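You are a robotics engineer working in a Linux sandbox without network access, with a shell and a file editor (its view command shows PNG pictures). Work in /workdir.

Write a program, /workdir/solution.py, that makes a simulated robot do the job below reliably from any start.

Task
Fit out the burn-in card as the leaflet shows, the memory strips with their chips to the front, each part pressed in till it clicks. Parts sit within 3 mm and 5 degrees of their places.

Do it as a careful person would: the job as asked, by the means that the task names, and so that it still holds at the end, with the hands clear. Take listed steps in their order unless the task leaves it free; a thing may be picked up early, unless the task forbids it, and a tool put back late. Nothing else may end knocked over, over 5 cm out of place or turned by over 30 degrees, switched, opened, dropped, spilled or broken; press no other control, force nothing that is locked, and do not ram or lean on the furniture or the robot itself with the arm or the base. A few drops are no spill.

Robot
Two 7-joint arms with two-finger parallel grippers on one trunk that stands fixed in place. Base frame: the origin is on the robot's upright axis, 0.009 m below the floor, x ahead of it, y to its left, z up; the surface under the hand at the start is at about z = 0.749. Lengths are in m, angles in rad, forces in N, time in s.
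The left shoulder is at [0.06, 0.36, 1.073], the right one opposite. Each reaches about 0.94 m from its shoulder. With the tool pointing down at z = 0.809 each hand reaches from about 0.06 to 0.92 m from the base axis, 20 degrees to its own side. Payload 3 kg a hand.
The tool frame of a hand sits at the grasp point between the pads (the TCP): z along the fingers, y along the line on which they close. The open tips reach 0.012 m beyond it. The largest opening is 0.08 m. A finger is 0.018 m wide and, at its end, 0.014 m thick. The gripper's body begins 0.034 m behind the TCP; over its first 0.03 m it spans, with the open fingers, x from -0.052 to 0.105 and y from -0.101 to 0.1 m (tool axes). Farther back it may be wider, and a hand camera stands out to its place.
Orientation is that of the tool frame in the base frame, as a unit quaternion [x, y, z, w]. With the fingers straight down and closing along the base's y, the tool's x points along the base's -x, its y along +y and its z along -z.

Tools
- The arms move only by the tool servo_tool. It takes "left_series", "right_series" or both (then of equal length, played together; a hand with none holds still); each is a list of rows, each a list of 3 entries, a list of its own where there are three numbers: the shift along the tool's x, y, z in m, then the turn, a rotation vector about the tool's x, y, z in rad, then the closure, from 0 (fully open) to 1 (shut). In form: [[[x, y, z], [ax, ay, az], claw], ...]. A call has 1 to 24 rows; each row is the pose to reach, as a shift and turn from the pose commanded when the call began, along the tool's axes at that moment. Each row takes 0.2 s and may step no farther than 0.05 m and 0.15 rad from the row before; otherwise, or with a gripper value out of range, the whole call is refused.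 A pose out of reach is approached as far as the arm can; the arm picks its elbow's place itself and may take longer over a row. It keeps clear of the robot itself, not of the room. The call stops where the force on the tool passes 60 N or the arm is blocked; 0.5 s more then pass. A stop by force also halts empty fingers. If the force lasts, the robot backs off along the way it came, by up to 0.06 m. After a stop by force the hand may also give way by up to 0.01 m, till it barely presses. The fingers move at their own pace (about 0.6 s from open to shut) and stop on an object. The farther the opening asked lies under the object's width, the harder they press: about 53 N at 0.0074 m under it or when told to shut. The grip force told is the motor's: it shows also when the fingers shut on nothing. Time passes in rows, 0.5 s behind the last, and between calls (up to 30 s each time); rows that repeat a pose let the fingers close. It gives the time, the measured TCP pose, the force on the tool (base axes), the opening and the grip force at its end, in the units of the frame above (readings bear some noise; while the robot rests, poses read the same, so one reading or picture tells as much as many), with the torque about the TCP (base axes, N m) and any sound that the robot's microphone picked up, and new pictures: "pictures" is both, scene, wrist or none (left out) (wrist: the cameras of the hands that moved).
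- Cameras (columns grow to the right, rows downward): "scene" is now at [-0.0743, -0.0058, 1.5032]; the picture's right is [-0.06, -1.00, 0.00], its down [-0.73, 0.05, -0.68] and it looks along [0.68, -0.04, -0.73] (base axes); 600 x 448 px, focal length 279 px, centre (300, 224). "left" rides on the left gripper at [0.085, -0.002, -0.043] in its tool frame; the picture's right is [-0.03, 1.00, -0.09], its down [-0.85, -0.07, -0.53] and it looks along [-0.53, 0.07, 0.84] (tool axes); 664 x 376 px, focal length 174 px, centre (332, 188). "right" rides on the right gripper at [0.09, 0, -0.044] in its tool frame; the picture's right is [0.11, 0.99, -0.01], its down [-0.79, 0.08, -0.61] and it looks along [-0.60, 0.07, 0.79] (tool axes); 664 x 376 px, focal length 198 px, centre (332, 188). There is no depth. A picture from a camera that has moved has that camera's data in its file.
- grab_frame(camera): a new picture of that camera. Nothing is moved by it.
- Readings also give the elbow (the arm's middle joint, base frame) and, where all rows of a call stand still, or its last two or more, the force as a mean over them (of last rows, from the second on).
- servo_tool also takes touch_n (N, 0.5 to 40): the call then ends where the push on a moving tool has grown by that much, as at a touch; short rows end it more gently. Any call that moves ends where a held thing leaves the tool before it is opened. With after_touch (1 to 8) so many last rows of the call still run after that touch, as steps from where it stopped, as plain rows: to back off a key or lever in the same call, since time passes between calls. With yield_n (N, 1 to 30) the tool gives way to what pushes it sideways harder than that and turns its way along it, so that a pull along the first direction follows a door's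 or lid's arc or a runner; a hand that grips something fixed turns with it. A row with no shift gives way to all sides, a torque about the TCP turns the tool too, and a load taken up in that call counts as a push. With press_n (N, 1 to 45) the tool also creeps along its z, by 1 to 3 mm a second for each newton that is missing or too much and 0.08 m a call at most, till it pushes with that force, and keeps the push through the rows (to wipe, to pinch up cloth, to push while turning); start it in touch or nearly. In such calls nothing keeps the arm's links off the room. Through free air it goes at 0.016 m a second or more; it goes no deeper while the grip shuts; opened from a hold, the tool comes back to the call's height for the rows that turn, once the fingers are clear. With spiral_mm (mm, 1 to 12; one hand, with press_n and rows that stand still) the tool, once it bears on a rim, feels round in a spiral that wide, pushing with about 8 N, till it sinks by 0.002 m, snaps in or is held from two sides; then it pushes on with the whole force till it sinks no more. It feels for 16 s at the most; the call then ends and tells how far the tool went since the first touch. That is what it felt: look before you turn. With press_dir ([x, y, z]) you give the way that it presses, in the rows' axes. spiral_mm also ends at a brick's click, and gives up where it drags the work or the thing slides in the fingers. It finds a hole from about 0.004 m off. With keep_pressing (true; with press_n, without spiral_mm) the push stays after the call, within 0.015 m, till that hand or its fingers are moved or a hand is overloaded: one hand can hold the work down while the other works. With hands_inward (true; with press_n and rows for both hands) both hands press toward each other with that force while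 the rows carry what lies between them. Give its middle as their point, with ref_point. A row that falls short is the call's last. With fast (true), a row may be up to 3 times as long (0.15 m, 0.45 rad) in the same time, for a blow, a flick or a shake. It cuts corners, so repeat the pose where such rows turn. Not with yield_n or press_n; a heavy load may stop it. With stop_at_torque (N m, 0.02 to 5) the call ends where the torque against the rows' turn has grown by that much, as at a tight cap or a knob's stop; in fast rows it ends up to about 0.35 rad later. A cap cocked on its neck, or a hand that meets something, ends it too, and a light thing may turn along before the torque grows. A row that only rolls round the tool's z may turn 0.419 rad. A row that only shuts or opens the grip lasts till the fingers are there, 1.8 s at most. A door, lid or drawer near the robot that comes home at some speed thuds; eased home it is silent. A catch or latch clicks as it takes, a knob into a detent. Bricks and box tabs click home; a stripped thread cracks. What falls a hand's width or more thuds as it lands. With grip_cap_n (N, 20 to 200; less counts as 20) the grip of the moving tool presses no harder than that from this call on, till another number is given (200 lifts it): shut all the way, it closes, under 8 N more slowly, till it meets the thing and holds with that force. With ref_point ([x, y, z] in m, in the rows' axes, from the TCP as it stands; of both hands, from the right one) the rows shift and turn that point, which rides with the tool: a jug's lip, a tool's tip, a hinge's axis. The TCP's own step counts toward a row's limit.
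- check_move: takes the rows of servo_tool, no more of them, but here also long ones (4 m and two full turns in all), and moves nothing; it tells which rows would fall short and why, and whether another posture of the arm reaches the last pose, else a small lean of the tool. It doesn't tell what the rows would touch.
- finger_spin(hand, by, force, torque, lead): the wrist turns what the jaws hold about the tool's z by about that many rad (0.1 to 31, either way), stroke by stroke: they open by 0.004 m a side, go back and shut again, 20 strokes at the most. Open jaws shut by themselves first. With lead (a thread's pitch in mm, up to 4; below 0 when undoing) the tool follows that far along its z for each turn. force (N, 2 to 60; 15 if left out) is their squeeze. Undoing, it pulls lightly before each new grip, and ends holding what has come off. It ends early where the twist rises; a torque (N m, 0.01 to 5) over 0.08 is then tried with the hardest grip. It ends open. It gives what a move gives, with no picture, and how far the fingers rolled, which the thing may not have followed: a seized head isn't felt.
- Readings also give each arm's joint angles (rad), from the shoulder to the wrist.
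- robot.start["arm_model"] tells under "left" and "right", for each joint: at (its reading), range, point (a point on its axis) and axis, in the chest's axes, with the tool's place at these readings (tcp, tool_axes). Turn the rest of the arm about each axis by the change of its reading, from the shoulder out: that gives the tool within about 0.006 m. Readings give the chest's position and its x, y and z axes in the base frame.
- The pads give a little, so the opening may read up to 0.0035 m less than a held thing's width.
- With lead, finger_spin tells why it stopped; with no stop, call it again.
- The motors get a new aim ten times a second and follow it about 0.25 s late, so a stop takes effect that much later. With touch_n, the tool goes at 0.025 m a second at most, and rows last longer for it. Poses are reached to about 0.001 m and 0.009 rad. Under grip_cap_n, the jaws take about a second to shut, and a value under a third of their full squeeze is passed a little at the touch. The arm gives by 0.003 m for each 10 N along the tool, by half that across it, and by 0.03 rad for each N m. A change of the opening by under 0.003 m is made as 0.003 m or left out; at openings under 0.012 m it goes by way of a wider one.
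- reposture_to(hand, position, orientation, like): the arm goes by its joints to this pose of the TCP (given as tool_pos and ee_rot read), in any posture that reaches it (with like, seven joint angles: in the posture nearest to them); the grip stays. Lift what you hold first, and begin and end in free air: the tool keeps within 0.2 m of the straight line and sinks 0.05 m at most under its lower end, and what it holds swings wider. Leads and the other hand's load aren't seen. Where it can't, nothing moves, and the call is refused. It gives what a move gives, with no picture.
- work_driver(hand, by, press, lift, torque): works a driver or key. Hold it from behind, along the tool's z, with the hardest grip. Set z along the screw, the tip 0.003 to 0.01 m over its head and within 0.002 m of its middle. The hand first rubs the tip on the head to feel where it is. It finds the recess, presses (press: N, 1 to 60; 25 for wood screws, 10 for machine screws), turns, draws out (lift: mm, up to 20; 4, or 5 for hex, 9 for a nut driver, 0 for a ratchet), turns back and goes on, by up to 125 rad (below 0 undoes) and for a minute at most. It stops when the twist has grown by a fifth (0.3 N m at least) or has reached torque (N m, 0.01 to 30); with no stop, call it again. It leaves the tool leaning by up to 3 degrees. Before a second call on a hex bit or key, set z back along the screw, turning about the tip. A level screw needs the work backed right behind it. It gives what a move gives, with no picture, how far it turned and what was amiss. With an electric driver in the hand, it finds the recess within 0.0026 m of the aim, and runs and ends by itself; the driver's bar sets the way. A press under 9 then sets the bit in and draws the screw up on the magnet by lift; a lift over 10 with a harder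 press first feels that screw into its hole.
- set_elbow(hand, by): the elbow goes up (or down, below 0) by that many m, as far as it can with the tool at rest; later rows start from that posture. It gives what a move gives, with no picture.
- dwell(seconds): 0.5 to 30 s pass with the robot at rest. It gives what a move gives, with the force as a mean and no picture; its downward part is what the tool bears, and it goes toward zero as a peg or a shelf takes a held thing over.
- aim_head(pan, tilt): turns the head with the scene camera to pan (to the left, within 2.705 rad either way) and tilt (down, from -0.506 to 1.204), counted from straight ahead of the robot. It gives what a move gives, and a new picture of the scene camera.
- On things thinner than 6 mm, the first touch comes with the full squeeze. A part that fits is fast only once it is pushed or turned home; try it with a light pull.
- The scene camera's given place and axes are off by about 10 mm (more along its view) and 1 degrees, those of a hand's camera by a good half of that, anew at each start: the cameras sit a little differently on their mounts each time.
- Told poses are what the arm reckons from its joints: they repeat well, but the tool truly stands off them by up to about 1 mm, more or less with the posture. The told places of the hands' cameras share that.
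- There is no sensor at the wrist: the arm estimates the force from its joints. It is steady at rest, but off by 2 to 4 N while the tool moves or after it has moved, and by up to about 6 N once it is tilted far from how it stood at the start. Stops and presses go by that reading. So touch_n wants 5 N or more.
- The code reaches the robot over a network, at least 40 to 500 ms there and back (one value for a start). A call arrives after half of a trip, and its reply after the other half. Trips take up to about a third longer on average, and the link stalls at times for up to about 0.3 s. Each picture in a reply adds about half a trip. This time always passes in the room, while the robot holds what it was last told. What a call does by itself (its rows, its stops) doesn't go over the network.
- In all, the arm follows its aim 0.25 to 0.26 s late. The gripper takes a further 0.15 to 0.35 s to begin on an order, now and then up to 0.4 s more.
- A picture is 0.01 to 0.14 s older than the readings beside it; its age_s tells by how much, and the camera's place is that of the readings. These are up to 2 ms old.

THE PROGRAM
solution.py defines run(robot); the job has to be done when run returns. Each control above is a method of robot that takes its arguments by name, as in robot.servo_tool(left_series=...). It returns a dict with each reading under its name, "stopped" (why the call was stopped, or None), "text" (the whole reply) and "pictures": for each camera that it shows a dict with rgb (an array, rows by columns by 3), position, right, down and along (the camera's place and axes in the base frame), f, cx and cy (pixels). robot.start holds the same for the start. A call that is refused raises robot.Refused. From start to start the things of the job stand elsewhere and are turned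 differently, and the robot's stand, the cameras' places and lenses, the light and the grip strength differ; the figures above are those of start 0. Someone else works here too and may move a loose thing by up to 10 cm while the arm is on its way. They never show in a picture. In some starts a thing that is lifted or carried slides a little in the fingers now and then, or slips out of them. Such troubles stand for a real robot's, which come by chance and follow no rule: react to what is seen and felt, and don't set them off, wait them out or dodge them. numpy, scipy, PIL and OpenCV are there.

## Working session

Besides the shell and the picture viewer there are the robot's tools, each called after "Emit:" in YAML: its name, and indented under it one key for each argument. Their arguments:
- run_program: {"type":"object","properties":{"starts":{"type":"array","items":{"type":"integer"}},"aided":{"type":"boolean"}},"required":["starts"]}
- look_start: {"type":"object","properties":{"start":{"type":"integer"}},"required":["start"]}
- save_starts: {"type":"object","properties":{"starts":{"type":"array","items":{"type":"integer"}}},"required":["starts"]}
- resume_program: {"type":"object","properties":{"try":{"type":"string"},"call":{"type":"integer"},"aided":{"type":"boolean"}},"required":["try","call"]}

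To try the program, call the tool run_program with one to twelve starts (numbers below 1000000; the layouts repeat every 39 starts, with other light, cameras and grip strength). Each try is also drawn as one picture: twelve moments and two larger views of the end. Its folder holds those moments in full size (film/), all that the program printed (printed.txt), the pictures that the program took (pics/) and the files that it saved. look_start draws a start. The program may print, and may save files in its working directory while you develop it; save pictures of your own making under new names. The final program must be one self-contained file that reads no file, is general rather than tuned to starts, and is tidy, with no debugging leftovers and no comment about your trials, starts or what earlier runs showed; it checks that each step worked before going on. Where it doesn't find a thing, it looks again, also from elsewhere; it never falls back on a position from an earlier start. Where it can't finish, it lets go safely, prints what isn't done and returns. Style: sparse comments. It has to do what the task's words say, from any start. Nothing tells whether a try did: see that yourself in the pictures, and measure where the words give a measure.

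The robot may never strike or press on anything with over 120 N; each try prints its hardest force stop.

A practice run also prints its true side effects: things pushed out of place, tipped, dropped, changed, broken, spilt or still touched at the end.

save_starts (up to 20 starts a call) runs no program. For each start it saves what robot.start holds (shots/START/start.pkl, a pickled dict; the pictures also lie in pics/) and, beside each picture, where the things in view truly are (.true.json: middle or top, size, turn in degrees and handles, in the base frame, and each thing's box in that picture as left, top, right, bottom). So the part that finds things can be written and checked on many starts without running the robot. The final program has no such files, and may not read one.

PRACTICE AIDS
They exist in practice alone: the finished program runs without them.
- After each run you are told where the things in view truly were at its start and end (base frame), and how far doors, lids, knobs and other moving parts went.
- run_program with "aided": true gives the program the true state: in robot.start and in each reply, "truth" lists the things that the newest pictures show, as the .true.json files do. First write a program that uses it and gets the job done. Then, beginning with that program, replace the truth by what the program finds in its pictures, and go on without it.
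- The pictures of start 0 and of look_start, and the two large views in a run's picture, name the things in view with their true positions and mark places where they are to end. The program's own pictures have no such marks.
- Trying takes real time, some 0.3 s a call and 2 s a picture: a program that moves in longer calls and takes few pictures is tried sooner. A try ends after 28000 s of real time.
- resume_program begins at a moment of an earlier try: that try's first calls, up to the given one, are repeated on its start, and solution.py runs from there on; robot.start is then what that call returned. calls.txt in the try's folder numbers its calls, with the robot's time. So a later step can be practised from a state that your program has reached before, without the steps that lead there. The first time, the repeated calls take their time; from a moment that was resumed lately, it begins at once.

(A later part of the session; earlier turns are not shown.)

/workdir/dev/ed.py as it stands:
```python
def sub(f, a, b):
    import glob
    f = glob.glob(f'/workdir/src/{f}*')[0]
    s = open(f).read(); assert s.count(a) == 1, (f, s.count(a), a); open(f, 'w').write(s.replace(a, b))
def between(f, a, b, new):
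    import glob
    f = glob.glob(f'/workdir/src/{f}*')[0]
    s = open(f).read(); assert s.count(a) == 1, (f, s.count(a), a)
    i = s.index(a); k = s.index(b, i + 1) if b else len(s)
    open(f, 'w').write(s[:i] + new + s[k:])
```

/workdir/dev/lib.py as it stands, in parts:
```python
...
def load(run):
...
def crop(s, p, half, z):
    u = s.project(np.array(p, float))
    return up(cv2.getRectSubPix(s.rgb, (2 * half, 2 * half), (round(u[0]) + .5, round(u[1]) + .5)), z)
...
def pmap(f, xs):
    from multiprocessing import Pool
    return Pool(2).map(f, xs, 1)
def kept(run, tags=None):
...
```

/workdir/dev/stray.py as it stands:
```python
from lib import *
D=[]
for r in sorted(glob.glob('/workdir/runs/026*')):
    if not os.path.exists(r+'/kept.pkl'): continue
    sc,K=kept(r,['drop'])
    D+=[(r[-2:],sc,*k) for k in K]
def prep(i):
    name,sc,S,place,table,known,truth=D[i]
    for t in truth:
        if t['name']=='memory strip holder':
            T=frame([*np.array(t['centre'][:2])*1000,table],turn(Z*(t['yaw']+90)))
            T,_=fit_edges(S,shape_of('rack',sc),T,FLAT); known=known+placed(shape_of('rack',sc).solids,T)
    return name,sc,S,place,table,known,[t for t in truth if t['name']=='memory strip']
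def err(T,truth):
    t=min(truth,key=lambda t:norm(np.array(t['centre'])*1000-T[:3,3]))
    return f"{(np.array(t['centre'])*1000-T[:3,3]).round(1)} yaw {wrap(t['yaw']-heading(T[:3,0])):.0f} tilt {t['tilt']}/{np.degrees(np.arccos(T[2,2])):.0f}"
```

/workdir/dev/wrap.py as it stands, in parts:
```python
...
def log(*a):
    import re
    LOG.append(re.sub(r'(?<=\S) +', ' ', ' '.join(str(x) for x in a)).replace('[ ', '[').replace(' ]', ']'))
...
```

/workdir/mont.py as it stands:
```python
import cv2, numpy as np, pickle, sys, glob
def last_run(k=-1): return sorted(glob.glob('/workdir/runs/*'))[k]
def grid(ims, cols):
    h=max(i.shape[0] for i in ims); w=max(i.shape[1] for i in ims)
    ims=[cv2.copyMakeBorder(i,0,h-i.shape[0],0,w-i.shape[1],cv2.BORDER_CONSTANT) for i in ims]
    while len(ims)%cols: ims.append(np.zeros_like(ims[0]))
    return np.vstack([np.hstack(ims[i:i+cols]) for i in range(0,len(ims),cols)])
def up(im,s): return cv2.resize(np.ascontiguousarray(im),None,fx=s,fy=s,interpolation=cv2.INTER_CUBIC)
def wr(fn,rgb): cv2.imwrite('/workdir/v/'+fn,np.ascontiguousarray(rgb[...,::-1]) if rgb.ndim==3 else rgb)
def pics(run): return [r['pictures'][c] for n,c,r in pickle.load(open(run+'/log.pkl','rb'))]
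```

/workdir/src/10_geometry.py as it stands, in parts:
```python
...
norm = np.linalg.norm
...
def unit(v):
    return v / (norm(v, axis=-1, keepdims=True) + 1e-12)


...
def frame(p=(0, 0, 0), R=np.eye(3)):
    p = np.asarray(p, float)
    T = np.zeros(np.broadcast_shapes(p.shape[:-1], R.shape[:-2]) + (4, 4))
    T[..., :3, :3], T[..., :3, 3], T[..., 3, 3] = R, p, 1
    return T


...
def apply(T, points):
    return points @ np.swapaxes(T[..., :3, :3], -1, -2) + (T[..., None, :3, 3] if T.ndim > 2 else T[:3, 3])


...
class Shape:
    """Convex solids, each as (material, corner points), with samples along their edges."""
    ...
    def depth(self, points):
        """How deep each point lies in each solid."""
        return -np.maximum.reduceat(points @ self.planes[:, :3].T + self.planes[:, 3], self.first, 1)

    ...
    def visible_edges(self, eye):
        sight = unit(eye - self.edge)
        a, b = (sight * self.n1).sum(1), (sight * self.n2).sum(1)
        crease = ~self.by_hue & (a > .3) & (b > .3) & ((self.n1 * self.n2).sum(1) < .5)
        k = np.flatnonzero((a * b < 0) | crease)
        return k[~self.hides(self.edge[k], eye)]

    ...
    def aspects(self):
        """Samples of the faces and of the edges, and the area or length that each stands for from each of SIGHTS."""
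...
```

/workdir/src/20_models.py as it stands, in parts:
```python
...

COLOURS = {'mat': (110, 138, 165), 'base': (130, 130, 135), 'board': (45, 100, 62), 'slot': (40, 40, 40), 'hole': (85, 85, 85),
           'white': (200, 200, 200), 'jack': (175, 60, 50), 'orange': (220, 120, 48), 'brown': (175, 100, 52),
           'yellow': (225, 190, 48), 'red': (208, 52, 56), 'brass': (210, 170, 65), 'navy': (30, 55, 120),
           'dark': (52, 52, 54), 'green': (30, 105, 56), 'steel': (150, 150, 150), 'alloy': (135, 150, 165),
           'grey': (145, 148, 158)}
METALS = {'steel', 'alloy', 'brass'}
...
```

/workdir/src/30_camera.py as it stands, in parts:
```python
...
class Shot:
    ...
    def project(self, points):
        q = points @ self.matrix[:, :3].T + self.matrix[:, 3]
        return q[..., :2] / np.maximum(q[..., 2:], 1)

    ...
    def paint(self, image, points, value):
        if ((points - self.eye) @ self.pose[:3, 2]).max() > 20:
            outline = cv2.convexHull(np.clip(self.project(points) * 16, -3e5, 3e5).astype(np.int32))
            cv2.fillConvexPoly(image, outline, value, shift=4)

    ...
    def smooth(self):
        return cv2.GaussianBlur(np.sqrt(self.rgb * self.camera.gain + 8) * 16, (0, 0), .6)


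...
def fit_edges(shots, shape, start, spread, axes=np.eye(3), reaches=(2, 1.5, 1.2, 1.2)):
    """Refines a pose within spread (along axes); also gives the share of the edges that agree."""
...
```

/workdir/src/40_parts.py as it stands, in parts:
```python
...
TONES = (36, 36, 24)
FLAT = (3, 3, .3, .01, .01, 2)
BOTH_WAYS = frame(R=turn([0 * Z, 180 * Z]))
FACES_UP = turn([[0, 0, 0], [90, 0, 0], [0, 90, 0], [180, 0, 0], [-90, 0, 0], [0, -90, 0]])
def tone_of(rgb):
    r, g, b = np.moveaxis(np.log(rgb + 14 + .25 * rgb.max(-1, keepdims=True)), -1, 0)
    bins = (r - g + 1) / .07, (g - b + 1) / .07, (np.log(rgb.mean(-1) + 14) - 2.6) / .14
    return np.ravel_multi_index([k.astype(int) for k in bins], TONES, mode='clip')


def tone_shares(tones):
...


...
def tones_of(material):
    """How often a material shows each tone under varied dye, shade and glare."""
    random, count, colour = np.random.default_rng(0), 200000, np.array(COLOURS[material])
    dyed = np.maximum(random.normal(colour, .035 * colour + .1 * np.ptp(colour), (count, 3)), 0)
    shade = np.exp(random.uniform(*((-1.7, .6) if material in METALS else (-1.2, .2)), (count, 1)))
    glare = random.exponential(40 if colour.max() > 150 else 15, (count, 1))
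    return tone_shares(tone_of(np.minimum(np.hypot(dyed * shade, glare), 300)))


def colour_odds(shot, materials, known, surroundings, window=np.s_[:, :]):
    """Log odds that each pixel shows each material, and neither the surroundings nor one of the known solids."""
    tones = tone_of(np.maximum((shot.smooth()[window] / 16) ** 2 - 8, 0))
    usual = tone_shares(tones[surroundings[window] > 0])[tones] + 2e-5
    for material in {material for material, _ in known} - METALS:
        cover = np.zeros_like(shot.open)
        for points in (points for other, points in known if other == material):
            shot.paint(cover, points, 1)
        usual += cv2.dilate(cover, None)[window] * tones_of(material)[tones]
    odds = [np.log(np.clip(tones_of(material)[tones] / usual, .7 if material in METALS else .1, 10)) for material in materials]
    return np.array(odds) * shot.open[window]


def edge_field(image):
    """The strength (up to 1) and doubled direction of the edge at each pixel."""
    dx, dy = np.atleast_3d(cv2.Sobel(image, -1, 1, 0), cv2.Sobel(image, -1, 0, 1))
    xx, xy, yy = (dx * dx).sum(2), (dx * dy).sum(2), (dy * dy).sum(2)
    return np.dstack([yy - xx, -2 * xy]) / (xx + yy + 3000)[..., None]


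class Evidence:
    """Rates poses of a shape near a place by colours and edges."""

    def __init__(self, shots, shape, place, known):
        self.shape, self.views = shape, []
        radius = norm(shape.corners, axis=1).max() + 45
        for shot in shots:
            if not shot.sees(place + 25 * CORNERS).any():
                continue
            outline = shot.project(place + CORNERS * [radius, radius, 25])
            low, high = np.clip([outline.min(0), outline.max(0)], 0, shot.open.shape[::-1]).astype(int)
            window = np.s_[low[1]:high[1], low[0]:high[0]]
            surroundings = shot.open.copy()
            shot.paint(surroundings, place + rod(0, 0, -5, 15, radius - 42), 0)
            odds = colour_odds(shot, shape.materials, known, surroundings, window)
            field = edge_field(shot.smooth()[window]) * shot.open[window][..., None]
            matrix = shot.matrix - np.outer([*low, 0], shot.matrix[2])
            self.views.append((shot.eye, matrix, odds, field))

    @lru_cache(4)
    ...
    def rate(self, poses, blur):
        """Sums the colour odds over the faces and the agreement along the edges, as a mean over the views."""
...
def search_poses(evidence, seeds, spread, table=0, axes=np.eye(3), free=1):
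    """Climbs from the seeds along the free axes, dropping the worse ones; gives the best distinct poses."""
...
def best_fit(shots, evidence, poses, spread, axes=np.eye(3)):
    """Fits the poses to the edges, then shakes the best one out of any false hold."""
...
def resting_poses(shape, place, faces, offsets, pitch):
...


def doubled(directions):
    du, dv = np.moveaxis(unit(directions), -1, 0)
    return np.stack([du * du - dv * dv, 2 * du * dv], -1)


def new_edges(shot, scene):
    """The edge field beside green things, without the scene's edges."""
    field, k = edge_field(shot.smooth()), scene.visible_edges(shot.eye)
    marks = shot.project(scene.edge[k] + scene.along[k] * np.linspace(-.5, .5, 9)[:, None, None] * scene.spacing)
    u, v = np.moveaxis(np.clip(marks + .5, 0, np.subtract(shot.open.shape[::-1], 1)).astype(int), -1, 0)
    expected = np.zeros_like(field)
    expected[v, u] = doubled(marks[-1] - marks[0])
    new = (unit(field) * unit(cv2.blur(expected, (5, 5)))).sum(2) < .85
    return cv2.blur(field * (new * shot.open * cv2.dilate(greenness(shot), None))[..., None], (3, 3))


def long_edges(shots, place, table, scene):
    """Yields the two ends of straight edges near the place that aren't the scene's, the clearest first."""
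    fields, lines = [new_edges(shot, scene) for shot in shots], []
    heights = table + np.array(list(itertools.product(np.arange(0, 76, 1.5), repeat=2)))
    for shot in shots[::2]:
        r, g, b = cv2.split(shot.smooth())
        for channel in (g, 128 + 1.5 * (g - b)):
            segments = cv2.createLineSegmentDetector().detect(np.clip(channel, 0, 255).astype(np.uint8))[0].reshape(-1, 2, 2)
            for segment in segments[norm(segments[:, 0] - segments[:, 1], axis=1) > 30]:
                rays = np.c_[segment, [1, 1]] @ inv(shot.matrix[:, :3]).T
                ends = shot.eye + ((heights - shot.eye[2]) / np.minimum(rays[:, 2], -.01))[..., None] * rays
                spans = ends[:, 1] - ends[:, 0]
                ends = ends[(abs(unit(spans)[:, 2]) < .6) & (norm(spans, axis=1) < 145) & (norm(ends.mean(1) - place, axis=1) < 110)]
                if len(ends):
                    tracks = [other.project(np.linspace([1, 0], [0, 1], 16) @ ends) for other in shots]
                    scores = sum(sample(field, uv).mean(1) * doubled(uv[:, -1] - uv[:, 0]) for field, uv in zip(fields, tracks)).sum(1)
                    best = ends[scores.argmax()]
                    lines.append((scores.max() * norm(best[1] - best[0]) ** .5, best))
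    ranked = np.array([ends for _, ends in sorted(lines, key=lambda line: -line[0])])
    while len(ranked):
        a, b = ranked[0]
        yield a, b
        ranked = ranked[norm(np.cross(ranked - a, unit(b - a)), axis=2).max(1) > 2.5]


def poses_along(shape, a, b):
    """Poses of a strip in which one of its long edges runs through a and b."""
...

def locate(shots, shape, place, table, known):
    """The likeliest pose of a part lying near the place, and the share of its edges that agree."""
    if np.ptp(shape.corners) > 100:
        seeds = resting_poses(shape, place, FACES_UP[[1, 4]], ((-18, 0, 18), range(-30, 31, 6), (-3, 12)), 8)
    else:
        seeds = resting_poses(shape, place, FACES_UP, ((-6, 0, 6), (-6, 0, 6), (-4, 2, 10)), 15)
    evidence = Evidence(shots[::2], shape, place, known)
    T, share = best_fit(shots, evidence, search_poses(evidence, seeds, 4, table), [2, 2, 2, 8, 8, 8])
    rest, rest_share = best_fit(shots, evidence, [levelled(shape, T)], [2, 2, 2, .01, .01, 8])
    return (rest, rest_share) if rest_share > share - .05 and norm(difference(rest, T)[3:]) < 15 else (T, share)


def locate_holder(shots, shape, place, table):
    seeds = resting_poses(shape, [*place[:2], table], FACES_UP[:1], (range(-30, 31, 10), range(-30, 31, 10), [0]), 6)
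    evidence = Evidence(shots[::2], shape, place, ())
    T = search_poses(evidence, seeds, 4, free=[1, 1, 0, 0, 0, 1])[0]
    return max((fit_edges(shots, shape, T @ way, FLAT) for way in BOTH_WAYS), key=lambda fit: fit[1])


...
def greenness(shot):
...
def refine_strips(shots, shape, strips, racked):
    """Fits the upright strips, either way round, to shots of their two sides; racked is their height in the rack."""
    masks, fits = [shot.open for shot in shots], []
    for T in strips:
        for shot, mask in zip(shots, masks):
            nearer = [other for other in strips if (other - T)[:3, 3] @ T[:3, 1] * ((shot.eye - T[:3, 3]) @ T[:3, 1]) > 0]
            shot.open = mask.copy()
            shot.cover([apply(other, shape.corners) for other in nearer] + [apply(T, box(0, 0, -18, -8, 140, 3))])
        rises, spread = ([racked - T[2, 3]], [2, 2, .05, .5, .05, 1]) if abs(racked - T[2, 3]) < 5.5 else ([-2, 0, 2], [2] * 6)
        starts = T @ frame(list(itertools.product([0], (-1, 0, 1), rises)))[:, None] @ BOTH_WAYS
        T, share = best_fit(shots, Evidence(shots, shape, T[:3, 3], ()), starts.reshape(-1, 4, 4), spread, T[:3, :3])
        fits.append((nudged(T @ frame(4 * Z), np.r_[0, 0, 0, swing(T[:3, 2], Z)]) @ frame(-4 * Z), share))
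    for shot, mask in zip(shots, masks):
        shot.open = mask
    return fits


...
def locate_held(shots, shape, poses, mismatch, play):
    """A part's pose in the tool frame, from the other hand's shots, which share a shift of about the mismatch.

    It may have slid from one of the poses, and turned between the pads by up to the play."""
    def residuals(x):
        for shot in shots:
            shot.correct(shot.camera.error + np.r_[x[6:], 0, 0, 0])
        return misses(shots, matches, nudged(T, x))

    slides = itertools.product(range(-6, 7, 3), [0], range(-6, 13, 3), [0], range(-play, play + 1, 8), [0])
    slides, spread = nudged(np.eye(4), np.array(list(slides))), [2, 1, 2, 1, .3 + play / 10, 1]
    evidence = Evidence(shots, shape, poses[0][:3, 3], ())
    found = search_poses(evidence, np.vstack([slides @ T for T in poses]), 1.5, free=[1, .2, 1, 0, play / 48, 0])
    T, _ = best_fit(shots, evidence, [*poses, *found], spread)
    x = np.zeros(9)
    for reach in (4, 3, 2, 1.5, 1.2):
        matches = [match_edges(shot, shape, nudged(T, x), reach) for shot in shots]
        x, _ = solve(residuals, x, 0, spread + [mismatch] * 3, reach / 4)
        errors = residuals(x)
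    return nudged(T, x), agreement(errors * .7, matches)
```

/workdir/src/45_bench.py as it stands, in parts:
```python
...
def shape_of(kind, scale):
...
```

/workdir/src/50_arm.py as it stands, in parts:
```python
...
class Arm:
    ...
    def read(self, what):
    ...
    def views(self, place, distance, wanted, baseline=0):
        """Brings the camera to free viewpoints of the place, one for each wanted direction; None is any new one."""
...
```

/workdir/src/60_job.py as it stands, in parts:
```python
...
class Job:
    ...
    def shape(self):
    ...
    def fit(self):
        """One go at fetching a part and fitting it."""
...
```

```bash
cd /workdir/dev && cp -r ../src /tmp/src_before_scene && python3 - <<'E'
from ed import *
sub('20',"'green': (30, 105, 56)","'green': (34, 102, 57)")
sub('40',"40 if colour.max() > 150 else 15","40 if colour.max() > 150 else colour.max() / 4")
between('40',"def colour_odds(","def edge_field(",'''def colour_odds(shot, materials, known, surroundings, window=np.s_[:, :]):
    """Log odds that each pixel shows each material, and neither the surroundings nor one of the known solids."""
    tones = tone_of(np.maximum((shot.smooth()[window] / 16) ** 2 - 8, 0))
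    usual = tone_shares(tones[surroundings[window] > 0])[tones] + 2e-5
    for material in {material for material, _ in known} - METALS:
        cover = np.zeros_like(shot.open)
        for points in (points for other, points in known if other == material):
            shot.paint(cover, points, 1)
        usual += cv2.dilate(cover, None)[window] * tones_of(material)[tones]
    odds = []
    for material in materials:
        own = tones_of(material)[tones]
        least = .7 if material in METALS else np.clip(own / 1e-3, .1, 1) if material in COMMON else .1
        odds.append(np.log(np.clip(own / usual, least, 10)))
    return np.array(odds) * shot.open[window]


''')
sub('20',"FAINT = ","COMMON = {'green', 'dark', 'white'}\nFAINT = ")
between('40',"def doubled(","def long_edges(","")
sub('40','''class Evidence:
    """Rates poses of a shape near a place by colours and edges."""

    def __init__(self, shots, shape, place, known):
''','''def doubled(directions):
    du, dv = np.moveaxis(unit(directions), -1, 0)
    return np.stack([du * du - dv * dv, 2 * du * dv], -1)


@lru_cache(8)
def new_edges(shot, scene):
    """The shot's edge field without the edges of the known scene."""
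    field = edge_field(shot.smooth()) * shot.open[..., None]
    if scene:
        k, expected = scene.visible_edges(shot.eye), np.zeros_like(field)
        marks = shot.project(scene.edge[k] + scene.along[k] * np.linspace(-.5, .5, 9)[:, None, None] * scene.spacing)
        u, v = np.moveaxis(np.clip(marks + .5, 0, np.subtract(shot.open.shape[::-1], 1)).astype(int), -1, 0)
        expected[v, u] = doubled(marks[-1] - marks[0])
        field[(unit(field) * unit(cv2.blur(expected, (5, 5)))).sum(2) > .85] = 0
    return field


class Evidence:
    """Rates poses of a shape near a place by the colours and edges that the known scene doesn't account for."""

    def __init__(self, shots, shape, place, scene=None):
''')
sub('40','''            odds = colour_odds(shot, shape.materials, known, surroundings, window)
            field = edge_field(shot.smooth()[window]) * shot.open[window][..., None]
            matrix = shot.matrix - np.outer([*low, 0], shot.matrix[2])
            self.views.append((shot.eye, matrix, odds, field))
''','''            odds = colour_odds(shot, shape.materials, scene.solids if scene else (), surroundings, window)
            matrix = shot.matrix - np.outer([*low, 0], shot.matrix[2])
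            self.views.append((shot.eye, matrix, odds, new_edges(shot, scene)[window]))
''')
sub('40',"    fields, lines = [new_edges(shot, scene) for shot in shots], []\n    heights = table + np.array(list(itertools.product(np.arange(0, 76, 1.5), repeat=2)))\n",
"    fields = [cv2.blur(new_edges(shot, scene) * cv2.dilate(greenness(shot), None)[..., None], (3, 3)) for shot in shots]\n    heights, lines = table + np.array(list(itertools.product(np.arange(0, 76, 1.5), repeat=2))), []\n")
between('40',"def locate(shots","    rest, rest_share",'''def locate(shots, shape, place, table, scene):
    """The likeliest pose of a part lying near the place, and the share of its edges that agree."""
    if np.ptp(shape.corners) > 100:
        edges = itertools.islice(long_edges(shots, place, table, scene), 30)
        seeds = np.vstack([frame([place]), *(poses_along(shape, *ends) for ends in edges)])
    else:
        seeds = resting_poses(shape, place, FACES_UP, ((-6, 0, 6), (-6, 0, 6), (-4, 2, 10)), 15)
    evidence = Evidence(shots[::2], shape, place, scene)
    T, share = best_fit(shots, evidence, search_poses(evidence, seeds, 4, table), [2, 2, 2, 8, 8, 8])
''')
sub('40',"Evidence(shots[::2], shape, place, ())","Evidence(shots[::2], shape, place)")
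sub('40',"Evidence(shots, shape, T[:3, 3], ())","Evidence(shots, shape, T[:3, 3])")
sub('40',"Evidence(shots, shape, poses[0][:3, 3], ())","Evidence(shots, shape, poses[0][:3, 3])")
E
cat >> stray.py <<'E'
N=len(D)
for r in ('025_start16','025_start17','025_start15','025_start18'):
    sc,K=kept('/workdir/runs/'+r,['look'])
    D+=[(r[-2:],sc,S,place,table,known,[]) for S,kind,place,table,known in K if kind=='strip'][1:10]
E
cat > t.py <<'E'
from stray import *
def f(i):
    name,sc,S,place,table,known,truth=prep(i); shape=shape_of('strip',sc); t0=time.time()
    scene=Shape(known,spacing=4)
    T,share=locate(S,shape,place,table,scene)
    ev=Evidence(S[::2],shape,place,scene)
    print(i,name,round(time.time()-t0,1),round(share,2),ev.rate(T[None],.7).round(),err(T,truth) if truth else (T[:3,3].round(),round(np.degrees(np.arccos(T[2,2])))),(T[:2,3]-place[:2]).round(),flush=True)
    return T
pickle.dump(pmap(f,range(len(D))),open('/tmp/T.pkl','wb'))
E
python3 t.py | sort -n
```

```text
0 39 4.6 0.58 [3484.] [ 0.9  0.  -0.8] yaw -1 tilt 37/30 [3. 8.]
1 39 4.2 0.54 [2222.] [ 0.  -0.2 -1.1] yaw -1 tilt 23/22 [-21.  -8.]
2 39 3.9 0.72 [2228.] [-0.4  0.2 -0.1] yaw 0 tilt 72/70 [-5. 10.]
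3 40 3.4 0.7 [2718.] [ 0.4 -0.1  0.1] yaw -1 tilt 36/37 [-26.  -7.]
4 40 3.4 0.72 [5218.] [ 0.1 -0.3  0.2] yaw -0 tilt 71/76 [ 2. 29.]
5 44 2.8 0.26 [471.] [ 24.9 -79.6   5.9] yaw 92 tilt 11/160 [-24.  71.]
6 44 2.7 0.63 [2630.] [ 0.  -2.  -1.2] yaw -0 tilt 37/36 [-6.  7.]
7 44 3.9 0.68 [3768.] [ 0.9 -1.2 -1.2] yaw 0 tilt 90/92 [-25.  23.]
8 46 3.5 0.81 [3423.] [ 0.2 -0.1  0.4] yaw -0 tilt 75/75 [ 4. -3.]
9 46 3.4 0.46 [1421.] [-5.4  9.2  5.1] yaw 0 tilt 7/7 [ 19. -20.]
10 46 2.9 0.85 [4258.] [-0.3 -0.5  0.2] yaw 0 tilt 91/93 [-1. 14.]
11 49 4.2 0.69 [1572.] [ 0.2 -0.8 -0.4] yaw -1 tilt 87/90 [-0.  9.]
12 49 3.0 0.8 [4347.] [-0.2 -0.3  0.6] yaw -1 tilt 90/90 [ 66. -12.]
13 49 3.0 0.72 [4867.] [ 0.6 -0.5 -0.7] yaw -0 tilt 95/94 [-24.  20.]
14 51 3.5 0.42 [320.] [7.6 1.1 6.3] yaw -1 tilt 0/21 [-16.   0.]
15 51 2.9 0.29 [737.] [ 24.9 -77.8  30.8] yaw 88 tilt 0/6 [-51.  63.]
16 52 4.0 0.68 [2415.] [ 1.6  0.1 -0.7] yaw -1 tilt 85/86 [ -3. -21.]
17 52 3.6 0.63 [1328.] [ 2.3 -1.1 -0.8] yaw -1 tilt 36/33 [11. 27.]
18 52 2.3 0.81 [2644.] [ 1.2  0.2 -0.5] yaw 0 tilt 90/90 [-4. 35.]
19 52 3.5 0.61 [724.] [ 3.2 -0.8 -0.7] yaw 0 tilt 91/92 [-76.  60.]
20 16 3.4 0.82 [4306.] (array([675., 303., 753.]), 102) [-2. 54.]
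21 16 3.4 0.83 [3853.] (array([675., 303., 754.]), 102) [-2. 54.]
22 16 2.7 0.24 [581.] (array([633.,  64., 766.]), 165) [-36. -13.]
23 16 1.2 0.19 [540.] (array([254., 164., 759.]), 146) [-41.  75.]
24 16 2.9 0.85 [3653.] (array([675., 304., 753.]), 102) [-2. 54.]
25 16 2.6 0.83 [4491.] (array([675., 304., 754.]), 103) [-3. -1.]
26 16 2.7 0.8 [4214.] (array([675., 304., 754.]), 102) [-3. -1.]
27 16 2.6 0.23 [232.] (array([565.,  66., 773.]), 149) [-93.  -9.]
28 16 3.0 0.72 [3183.] (array([675., 303., 752.]), 100) [-3. -2.]
29 17 3.9 0.59 [3482.] (array([652., 131., 767.]), 25) [-21.  17.]
30 17 3.8 0.57 [3666.] (array([652., 131., 767.]), 25) [-21.  17.]
31 17 2.2 0.76 [3911.] (array([578., 159., 740.]), 90) [-52. -52.]
32 17 3.3 0.51 [1993.] (array([657., 106., 768.]), 15) [-19.  34.]
33 17 2.8 0.74 [4706.] (array([578., 159., 740.]), 90) [-42.  14.]
34 17 1.5 0.86 [7108.] (array([401.,  -3., 740.]), 90) [-23.   7.]
35 17 1.4 0.86 [7621.] (array([487.,  -7., 739.]), 90) [1. 4.]
36 17 1.7 0.75 [1970.] (array([402., -67., 740.]), 90) [-117.  -61.]
37 17 2.6 0.76 [4335.] (array([578., 160., 740.]), 90) [-42.  14.]
38 15 3.0 0.59 [3252.] (array([552.,  90., 771.]), 7) [  8. -18.]
39 15 2.8 0.43 [2833.] (array([552.,  87., 773.]), 8) [  8. -21.]
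40 15 2.3 0.43 [2697.] (array([552.,  88., 772.]), 1) [  8. -20.]
41 15 2.3 0.44 [1295.] (array([612., -15., 769.]), 147) [  61. -103.]
42 15 1.7 0.75 [4348.] (array([439., -99., 750.]), 90) [-23.  23.]
43 15 2.6 0.71 [2822.] (array([ 441., -101.,  750.]), 90) [ 91. -84.]
44 15 1.6 0.79 [4748.] (array([440., -99., 750.]), 90) [-2. 10.]
45 18 3.0 0.47 [3056.] (array([682., 141., 759.]), 4) [-9. -8.]
46 18 1.8 0.93 [7804.] (array([529.,  27., 738.]), 90) [13.  2.]
47 18 1.7 0.36 [-65.] (array([656., -13., 753.]), 39) [125. -39.]
48 18 2.5 0.54 [2743.] (array([699., 155., 758.]), 3) [-8.  2.]
49 18 3.6 0.72 [1452.] (array([754.,  -5., 767.]), 92) [3. 5.]
50 18 2.5 0.41 [993.] (array([666., -27., 757.]), 148) [-103.  -55.]
51 18 2.1 0.49 [2403.] (array([714., 169., 758.]), 2) [ 2. -6.]
```

```bash
cd /workdir/dev && python3 - <<'E'
from ed import *
sub('40',"field[(unit(field) * unit(cv2.blur(expected, (5, 5)))).sum(2) > .85] = 0","field[(unit(field) * unit(cv2.blur(expected, (KB, KB)))).sum(2) > .85] *= KF")
E
cat > t.py <<'E'
from stray import *
import lib
P=pickle.load(open('/tmp/T.pkl','rb'))
def f(a):
    i,lib.KB,lib.KF=a; new_edges.cache_clear()
    name,sc,S,place,table,known,truth=prep(i); shape=shape_of('strip',sc); t0=time.time()
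    scene=Shape(known,spacing=4)
    T,share=locate(S,shape,place,table,scene)
    ev=Evidence(S[::2],shape,place,scene)
    e=min(norm(np.array(t['centre'])*1000-T[:3,3]) for t in truth) if truth else -1
    return f"{i}:{e:.0f}/{share:.2f}/{ev.rate(T[None],.7)[0]:.0f}"
for kb,kf in ((3,0),(3,.4),(5,.5),(3,.7)):
    print(kb,kf,*pmap(f,[(i,kb,kf) for i in (0,1,5,9,11,14,15,17,19,22,27)]),flush=True)
E
python3 t.py
```

```text
3 0 0:1/0.62/3703 1:1/0.56/2463 5:32/0.26/651 9:1/0.71/1824 11:1/0.67/1876 14:10/0.44/675 15:89/0.36/716 17:3/0.66/1557 19:100/0.50/468 22:-1/0.26/1061 27:-1/0.30/482
3 0.4 0:1/0.62/3804 1:1/0.53/2559 5:1/0.65/552 9:0/0.67/1942 11:1/0.67/2171 14:3/0.54/529 15:89/0.38/789 17:3/0.67/1693 19:69/0.45/126 22:-1/0.27/1201 27:-1/0.30/564
5 0.5 0:1/0.62/3727 1:1/0.57/2445 5:84/0.35/69 9:1/0.65/1764 11:1/0.69/2052 14:2/0.57/421 15:88/0.34/861 17:3/0.65/1564 19:60/0.36/986 22:-1/0.41/1381 27:-1/0.25/469
3 0.7 0:1/0.63/3881 1:1/0.57/2663 5:1/0.67/653 9:1/0.66/2085 11:1/0.67/2361 14:1/0.52/384 15:6/0.63/1079 17:2/0.65/1662 19:56/0.42/1104 22:-1/0.39/1585 27:-1/0.39/330
```

```bash
cd /workdir/dev && python3 - <<'E'
from ed import *
between('40',"    usual = tone_shares(tones[surroundings","    odds = []",'''    covers = {material: np.zeros_like(shot.open) for material in ['board', *(material for material, _ in known)]}
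    for material, points in known:
        shot.paint(covers['board'], points, 0)
        shot.paint(covers[material], points, 1)
    unknown = cv2.erode(sum(covers.values()), None)[window] == 0
    usual = tone_shares(tones[surroundings[window] > 0])[tones] * np.where(unknown, 1, KU) + 2e-5
    for material in covers.keys() - METALS:
        usual += cv2.dilate(covers[material], None)[window] * tones_of(material)[tones]
''')
sub('20',"'green': (34, 102, 57)","'green': (38, 100, 59)")
sub('20',"'board': (45, 100, 62)","'board': (38, 100, 59)")
E
cat > t.py <<'E'
from stray import *
import lib
def f(a):
    i,lib.KB,lib.KF,lib.KU=a; new_edges.cache_clear()
    name,sc,S,place,table,known,truth=prep(i); shape=shape_of('strip',sc); t0=time.time()
    scene=Shape(known,spacing=4)
    T,share=locate(S,shape,place,table,scene)
    ev=Evidence(S[::2],shape,place,scene)
    e=min(norm(np.array(t['centre'])*1000-T[:3,3]) for t in truth) if truth else -1
    return f"{i}:{e:.0f}/{share:.2f}/{ev.rate(T[None],.7)[0]:.0f}"
for a in ((3,0,.03),(3,.4,.03),(3,.4,.15)):
    print(a,*pmap(f,[(i,*a) for i in (0,1,5,9,11,14,15,17,19,22,27)]),flush=True)
E
python3 t.py
```

```text
(3, 0, 0.03) 0:1/0.63/3389 1:2/0.55/1500 5:1/0.65/531 9:27/0.59/1298 11:1/0.68/3540 14:16/0.35/363 15:92/0.39/653 17:2/0.66/2715 19:2/0.68/2436 22:-1/0.34/1260 27:-1/0.23/368
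(3, 0.4, 0.03) 0:1/0.62/3485 1:1/0.55/1649 5:2/0.61/648 9:15/0.45/1737 11:1/0.70/3779 14:3/0.58/108 15:88/0.35/889 17:2/0.66/2720 19:2/0.68/2532 22:-1/0.33/1394 27:-1/0.31/-382
(3, 0.4, 0.15) 0:1/0.62/3466 1:1/0.52/1450 5:1/0.64/588 9:15/0.45/1589 11:1/0.69/3757 14:11/0.44/486 15:91/0.38/563 17:2/0.66/2578 19:2/0.68/2382 22:-1/0.33/1290 27:-1/0.31/583
```

```bash
cd /workdir/dev && cat > t2.py <<'E'
from stray import *
import lib
lib.KB,lib.KF,lib.KU=3,.4,.03
ims=[]
for i in (5,14,15):
    name,sc,S,place,table,known,truth=prep(i); shape=shape_of('strip',sc)
    for s in S[::2]:
        o=colour_odds(s,shape.materials,known,s.open)
        ims.append((255*(crop(s,place+10*Z,110,1.1)/255)**.6).astype(np.uint8))
        s.rgb=np.clip(128+50*np.moveaxis(o,0,-1)[...,[0,1,1]],0,255).astype(np.uint8).copy()
        ims.append(crop(s,place+10*Z,110,1.1))
wr('t.png',grid(ims,6))
E
python3 t2.py
```

```text
(no output)
```

View /workdir/v/t.png

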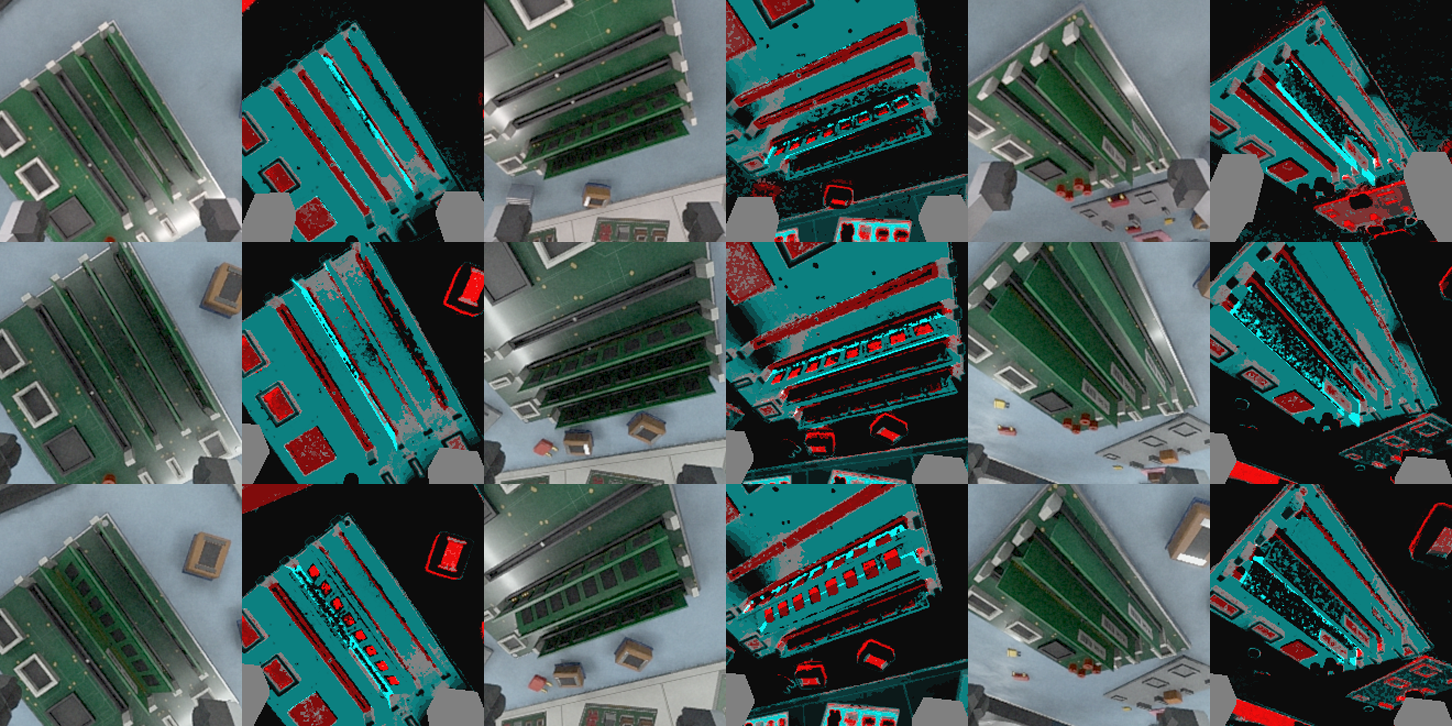

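```bash
cd /workdir/dev && python3 - <<'E'
from ed import *
sub('40',"shade = np.exp(random.uniform(*((-1.7, .6) if material in METALS else (-1.2, .2)), (count, 1)))","shade = np.exp(random.uniform(*((-1.7, .6) if material in METALS else (-2.5 if material in COMMON else -1.2, .2)), (count, 1)))")
sub('40',"glare = random.exponential(40 if colour.max() > 150 else colour.max() / 4, (count, 1))","glare = random.exponential(40 if colour.max() > 150 else 15, (count, 1))")
sub('20',"COMMON = {'green', 'dark', 'white'}","COMMON = {'green', 'dark', 'white', 'board', 'slot'}")
sub('20',"'green': (38, 100, 59)","'green': (36, 100, 56)")
sub('20',"'board': (38, 100, 59)","'board': (36, 100, 56)")
E
sed -i 's/for a in ((3,0,.03),(3,.4,.03),(3,.4,.15)):/for a in ((3,0,.1),(3,.4,.1),(3,.7,.1)):/' t.py; python3 t.py
```

```text
(3, 0, 0.1) 0:1/0.62/3196 1:1/0.56/1930 5:1/0.65/1385 9:13/0.51/2503 11:1/0.70/3439 14:11/0.41/1649 15:15/0.40/380 17:3/0.67/1678 19:2/0.67/1230 22:-1/0.29/1768 27:-1/0.27/1375
(3, 0.4, 0.1) 0:1/0.63/3321 1:2/0.56/2215 5:1/0.66/1494 9:10/0.51/2412 11:1/0.68/3738 14:3/0.56/1286 15:2/0.53/870 17:53/0.44/2005 19:55/0.44/1795 22:-1/0.28/1946 27:-1/0.27/1485
(3, 0.7, 0.1) 0:1/0.61/3388 1:2/0.56/2307 5:1/0.66/1607 9:10/0.51/2429 11:1/0.68/3943 14:11/0.39/1810 15:15/0.39/560 17:54/0.41/2018 19:59/0.42/2082 22:-1/0.28/2059 27:-1/0.39/1587
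```

```bash
cd /workdir/dev && cat > t.py <<'E'
from stray import *
import lib
def loc(S,shape,place,table,scene):
    ev=Evidence(S[::2],shape,place,scene); C=[]
    for ends in itertools.islice(long_edges(S,place,table,scene),24):
        P=poses_along(shape,*ends); r=ev.rate(P,1.4); C+=[(r[k],P[k]) for k in np.argsort(-r)[:3]]
    C.sort(key=lambda c:-c[0])
    fits=[fit_edges(S[::2],shape,T,[2,2,2,8,8,8],reaches=(3,2,1.2)) for _,T in C[:45]]
    r=ev.rate(np.array([T for T,_ in fits]),.7)
    return [(r[k],*fits[k]) for k in range(len(fits))]
def f(a):
    i,lib.KB,lib.KF,lib.KU=a; new_edges.cache_clear()
    name,sc,S,place,table,known,truth=prep(i); shape=shape_of('strip',sc); t0=time.time()
    scene=Shape(known,spacing=4)
    F=loc(S,shape,place,table,scene)
    F.sort(key=lambda f:-(f[0]/8000+f[2])); s=f'{i} {time.time()-t0:.0f}s'
    for r,T,share in F[:5]:
        e=min(norm(np.array(t['centre'])*1000-T[:3,3]) for t in truth) if truth else -1
        s+=f" | {e:.0f}/{share:.2f}/{r:.0f}/{(scene.depth(apply(T,shape.aspects[0])).max(1)>1).mean():.2f}"
    return s
for a in ((3,0.2,.1),):
    print(a,*pmap(f,[(i,*a) for i in list(range(20))+[22,23,27]]),sep='\n')
E
python3 t.py
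```

```text
(3, 0.2, 0.1)
0 4s | 1/0.73/2891/0.00 | 0/0.64/2792/0.00 | 2/0.59/2714/0.00 | 1/0.60/2184/0.21 | 3/0.52/2714/0.00
1 4s | 27/0.62/1201/0.49 | 2/0.52/2009/0.00 | 27/0.61/1134/0.47 | 1/0.48/1929/0.11 | 6/0.48/1900/0.07
2 3s | 1/0.68/1748/0.09 | 1/0.61/1321/0.00 | 1/0.60/1320/0.00 | 1/0.56/1491/0.09 | 2/0.49/1422/0.11
3 3s | 1/0.69/2913/0.00 | 1/0.68/2902/0.00 | 1/0.52/2616/0.00 | 2/0.52/2515/0.00 | 5/0.47/2531/0.04
4 4s | 0/0.82/4163/0.00 | 1/0.81/4180/0.00 | 1/0.79/4243/0.00 | 0/0.80/4184/0.00 | 1/0.78/4234/0.00
5 3s | 2/0.62/1407/0.07 | 1/0.56/1360/0.11 | 29/0.50/1453/0.48 | 1/0.55/941/0.08 | 36/0.50/1298/0.45
6 3s | 2/0.66/2137/0.05 | 2/0.62/2348/0.00 | 10/0.60/1758/0.00 | 2/0.54/1935/0.13 | 17/0.53/1745/0.51
7 3s | 2/0.63/3621/0.00 | 2/0.64/3530/0.00 | 2/0.62/2815/0.00 | 3/0.53/3306/0.00 | 3/0.59/2670/0.00
8 3s | 0/0.82/2694/0.00 | 1/0.70/2542/0.01 | 2/0.62/2488/0.07 | 11/0.55/2368/0.05 | 11/0.55/2394/0.05
9 3s | 2/0.66/1900/0.00 | 2/0.64/1956/0.00 | 24/0.65/1787/0.55 | 2/0.64/1738/0.00 | 25/0.61/1884/0.53
10 3s | 1/0.84/3912/0.00 | 2/0.60/2756/0.00 | 2/0.58/2805/0.00 | 4/0.53/3064/0.06 | 3/0.52/3029/0.01
11 4s | 1/0.71/3605/0.01 | 1/0.59/3680/0.00 | 1/0.53/3585/0.00 | 1/0.50/3824/0.00 | 1/0.52/3482/0.03
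12 3s | 1/0.80/2654/0.00 | 1/0.81/2585/0.00 | 1/0.69/1312/0.00 | 1/0.67/1309/0.00 | 0/0.52/1464/0.00
13 3s | 1/0.77/4361/0.00 | 1/0.75/4334/0.00 | 2/0.69/4380/0.09 | 1/0.68/4308/0.00 | 3/0.66/4358/0.11
14 4s | 32/0.51/1204/0.40 | 32/0.50/1289/0.30 | 31/0.53/556/0.45 | 13/0.50/706/0.31 | 17/0.47/963/0.21
15 3s | 51/0.50/1177/0.00 | 51/0.50/1112/0.00 | 3/0.54/757/0.08 | 51/0.53/700/0.00 | 15/0.57/358/0.00
16 4s | 2/0.68/2699/0.00 | 2/0.68/2719/0.00 | 2/0.61/2579/0.00 | 3/0.61/2177/0.05 | 3/0.64/1161/0.01
17 4s | 3/0.67/1621/0.00 | 2/0.63/1677/0.00 | 2/0.63/1529/0.00 | 3/0.63/718/0.00 | 16/0.51/1333/0.28
18 3s | 1/0.64/2953/0.00 | 2/0.63/2947/0.00 | 2/0.64/2800/0.03 | 5/0.60/2986/0.19 | 2/0.72/1928/0.00
19 3s | 2/0.65/1327/0.00 | 2/0.65/1285/0.00 | 2/0.56/930/0.00 | 2/0.51/986/0.00 | 62/0.51/969/0.29
22 4s | -1/0.54/1022/0.00 | -1/0.53/696/0.14 | -1/0.52/677/0.15 | -1/0.47/1116/0.00 | -1/0.53/524/0.00
23 2s | -1/0.20/380/0.00 | -1/0.16/675/0.00 | -1/0.27/-263/0.00 | -1/0.18/474/0.00 | -1/0.16/653/0.00
27 3s | -1/0.44/1066/0.35 | -1/0.54/216/0.42 | -1/0.48/545/0.37 | -1/0.42/1008/0.27 | -1/0.47/543/0.49
```

```bash
cd /workdir/dev && python3 - <<'E'
from ed import *
sub('40',"(KB, KB)))).sum(2) > .85] *= KF","(3, 3)))).sum(2) > .85] *= .2")
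sub('40',"np.where(unknown, 1, KU)","np.where(unknown, 1, .1)")
between('40',"def locate(shots","    rest, rest_share",'''def stray_strips(shots, evidence, place, table, scene):
    """The likeliest poses of a strip that lies or leans anyhow near the place."""
    def is_clear(T):
        points = apply(T, shape.aspects[0][::2])
        return ((scene.depth(points) > leeway).any(1) | (points[:, 2] < table - 2)).mean() < .25

    shape, poses = evidence.shape, [frame(place)]
    leeway = [-3 if material == 'green' else 1 for material, _ in scene.solids]
    for ends in itertools.islice(long_edges(shots, place, table, scene), 30):
        seeds = poses_along(shape, *ends)
        poses += itertools.islice(filter(is_clear, seeds[np.argsort(-evidence.rate(seeds, 1.4))[:40]]), 3)
    poses = np.array(poses)[np.argsort(-evidence.rate(np.array(poses), 1.4))[:45]]
    fits = [fit_edges(shots[::2], shape, T, ANYHOW, reaches=(3, 2, 1.2)) for T in poses]
    fits.sort(key=lambda fit: fit[1] + evidence.rate(fit[0][None], .7)[0] / 8000 + is_clear(fit[0]))
    return [T for T, _ in fits[-2:]]


def locate(shots, shape, place, table, scene):
    """The likeliest pose of a part lying near the place, and the share of its edges that agree."""
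    evidence = Evidence(shots[::2], shape, place, scene)
    if np.ptp(shape.corners) > 100:
        poses = stray_strips(shots, evidence, place, table, scene)
    else:
        poses = search_poses(evidence, resting_poses(shape, place, FACES_UP, ((-6, 0, 6), (-6, 0, 6), (-4, 2, 10)), 15), 4, table)
    T, share = best_fit(shots, evidence, poses, ANYHOW)
''')
sub('40',"FLAT = (3, 3, .3, .01, .01, 2)\n","FLAT, ANYHOW = (3, 3, .3, .01, .01, 2), (2, 2, 2, 8, 8, 8)\n")
E
cat > t.py <<'E'
from stray import *
def f(i):
    name,sc,S,place,table,known,truth=prep(i); shape=shape_of('strip',sc); t0=time.time()
    scene=Shape(known,spacing=4)
    T,share=locate(S,shape,place,table,scene)
    ev=Evidence(S[::2],shape,place,scene)
    print(i,name,round(time.time()-t0,1),round(share,2),ev.rate(T[None],.7).round(),err(T,truth) if truth else (T[:3,3].round(),round(np.degrees(np.arccos(T[2,2])))),flush=True)
    return T
pickle.dump(pmap(f,list(range(20))+[22,23,27,29,32,41,47,49,50]),open('/tmp/T.pkl','wb'))
E
python3 t.py | sort -n
```

```text
0 39 4.5 0.73 [3009.] [-0.  -0.2 -0.4] yaw -1 tilt 37/38
1 39 4.7 0.55 [2097.] [ 0.1 -0.7 -1. ] yaw -1 tilt 23/22
2 39 4.0 0.65 [1628.] [-0.5  0.9 -0.5] yaw -0 tilt 23/25
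3 40 3.9 0.7 [2863.] [0.4 0.1 0.1] yaw -1 tilt 36/37
4 40 4.6 0.72 [4242.] [ 0.1 -0.3  0.1] yaw -0 tilt 71/76
5 44 4.0 0.62 [1284.] [ 1.1 -0.6 -1.1] yaw -0 tilt 11/11
6 44 3.4 0.64 [2510.] [0.8 0.2 0.2] yaw -0 tilt 37/37
7 44 4.3 0.69 [3490.] [ 0.8 -1.2 -1.4] yaw 0 tilt 90/93
8 46 4.0 0.81 [2699.] [ 0.2 -0.1  0.4] yaw -0 tilt 75/75
9 46 4.5 0.71 [1886.] [-0.4 -0.3  0.4] yaw -0 tilt 7/6
10 46 3.6 0.85 [3896.] [-0.3 -0.5  0.3] yaw 0 tilt 91/92
11 49 4.6 0.69 [3566.] [ 0.2 -0.9 -0.4] yaw -1 tilt 87/90
12 49 3.6 0.8 [2614.] [-0.2 -0.3  0.6] yaw -1 tilt 90/90
13 49 3.4 0.74 [4339.] [-0.1 -0.8 -0.6] yaw -0 tilt 95/94
14 51 4.2 0.38 [934.] [-4.5 -3.7 15.9] yaw 1 tilt 0/146
15 51 3.9 0.49 [739.] [ 2.7 -0.1  1.7] yaw -1 tilt 0/2
16 52 4.6 0.7 [2751.] [ 1.7  0.2 -0.6] yaw -1 tilt 85/86
17 52 4.2 0.65 [1688.] [ 1.8 -1.2 -0.7] yaw -0 tilt 36/37
18 52 3.7 0.64 [2908.] [1.2 0.2 0.5] yaw 0 tilt 90/90
19 52 4.2 0.68 [1307.] [ 1.6  0.2 -1.2] yaw 0 tilt 110/110
22 16 4.3 0.46 [637.] (array([718.,  60., 762.]), 15)
23 16 2.4 0.13 [400.] (array([209., 111., 771.]), 90)
27 16 3.9 0.4 [622.] (array([639.,  68., 774.]), 27)
29 17 4.6 0.58 [3224.] (array([652., 132., 767.]), 25)
32 17 4.6 0.52 [1554.] (array([657., 106., 768.]), 13)
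41 15 3.6 0.35 [524.] (array([630., -17., 774.]), 142)
47 18 2.3 0.25 [-301.] (array([625., -24., 797.]), 37)
49 18 4.2 0.53 [1473.] (array([753.,  -6., 767.]), 89)
50 18 3.3 0.56 [277.] (array([714., 172., 756.]), 7)
```

```bash
cd /workdir/dev && cat > regress.py <<'E'
from lib import *
import re
def f(r):
    scale,K0=pickle.load(open(r+'/kept.pkl','rb')); lines=[k[3] for k in K0 if k[0]=='look']; del K0
    L=open(r+'/log.txt').read().split('\n'); sc,K=kept(r,['look']); out=[]
    for (S,kind,place,table,known),n in zip(K,lines):
        m=re.match(r'  locate \[(.*?)\] (\S+) off \[(.*?)\]',L[n])
        if kind=='strip' or not m: continue
        p,old,off=np.array(m[1].split(),float),float(m[2]),np.array(m[3].split(),float)
        T,share=locate(S,shape_of(kind,sc),place,table,Shape(known,spacing=4))
        out.append((r[-11:],n,kind,norm(off),old,share,norm(T[:3,3]-p)))
    return out
R=sum(pmap(f,[r for g in sys.argv[1:] for r in sorted(glob.glob(f'/workdir/runs/{g}*'))]),[])
good=[r for r in R if r[3]<3]
print(len(good),np.mean([r[4] for r in good]),np.mean([r[5] for r in good]))
for r in R:
    if (r[3]<3 and (r[6]>1.5 or r[5]<r[4]-.07)) or (r[3]>=3 and max(r[4:6])>.48): print(*[round(x,2) if isinstance(x,float) else x for x in r])
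E
timeout 560 python3 regress.py 023 024
```

```text
122 0.7242622950819672 0.7223179648396871
023_start11 229 sink 2.3 0.69 0.6 1.9
/023_start6 195 sink 1.9 0.7 0.68 2.49
/023_start8 138 fuse 1.4 0.53 0.57 2.59
/023_start8 146 fuse 1.45 0.53 0.53 2.85
/023_start8 158 fuse 1.02 0.5 0.48 1.72
/023_start8 171 fuse 173.44 0.49 0.49 0.07
024_start13 13 fuse 159.09 0.51 0.51 0.0
024_start13 162 fuse 1.7 0.55 0.53 1.6
024_start13 235 fuse 7.4 0.42 0.5 2.53
024_start13 239 fuse 1.8 0.53 0.52 1.64
024_start13 247 fuse 1.62 0.54 0.53 2.18
024_start13 329 sink 0.75 0.64 0.47 1.96
/024_start9 7 relay 305.73 0.4 0.48 3.69
/024_start9 98 relay 183.29 0.57 0.59 0.11
/024_start9 116 relay 221.47 0.42 0.49 0.26
/024_start9 347 sink 0.99 0.52 0.51 2.52
/024_start9 348 sink 2.78 0.54 0.6 2.64
```

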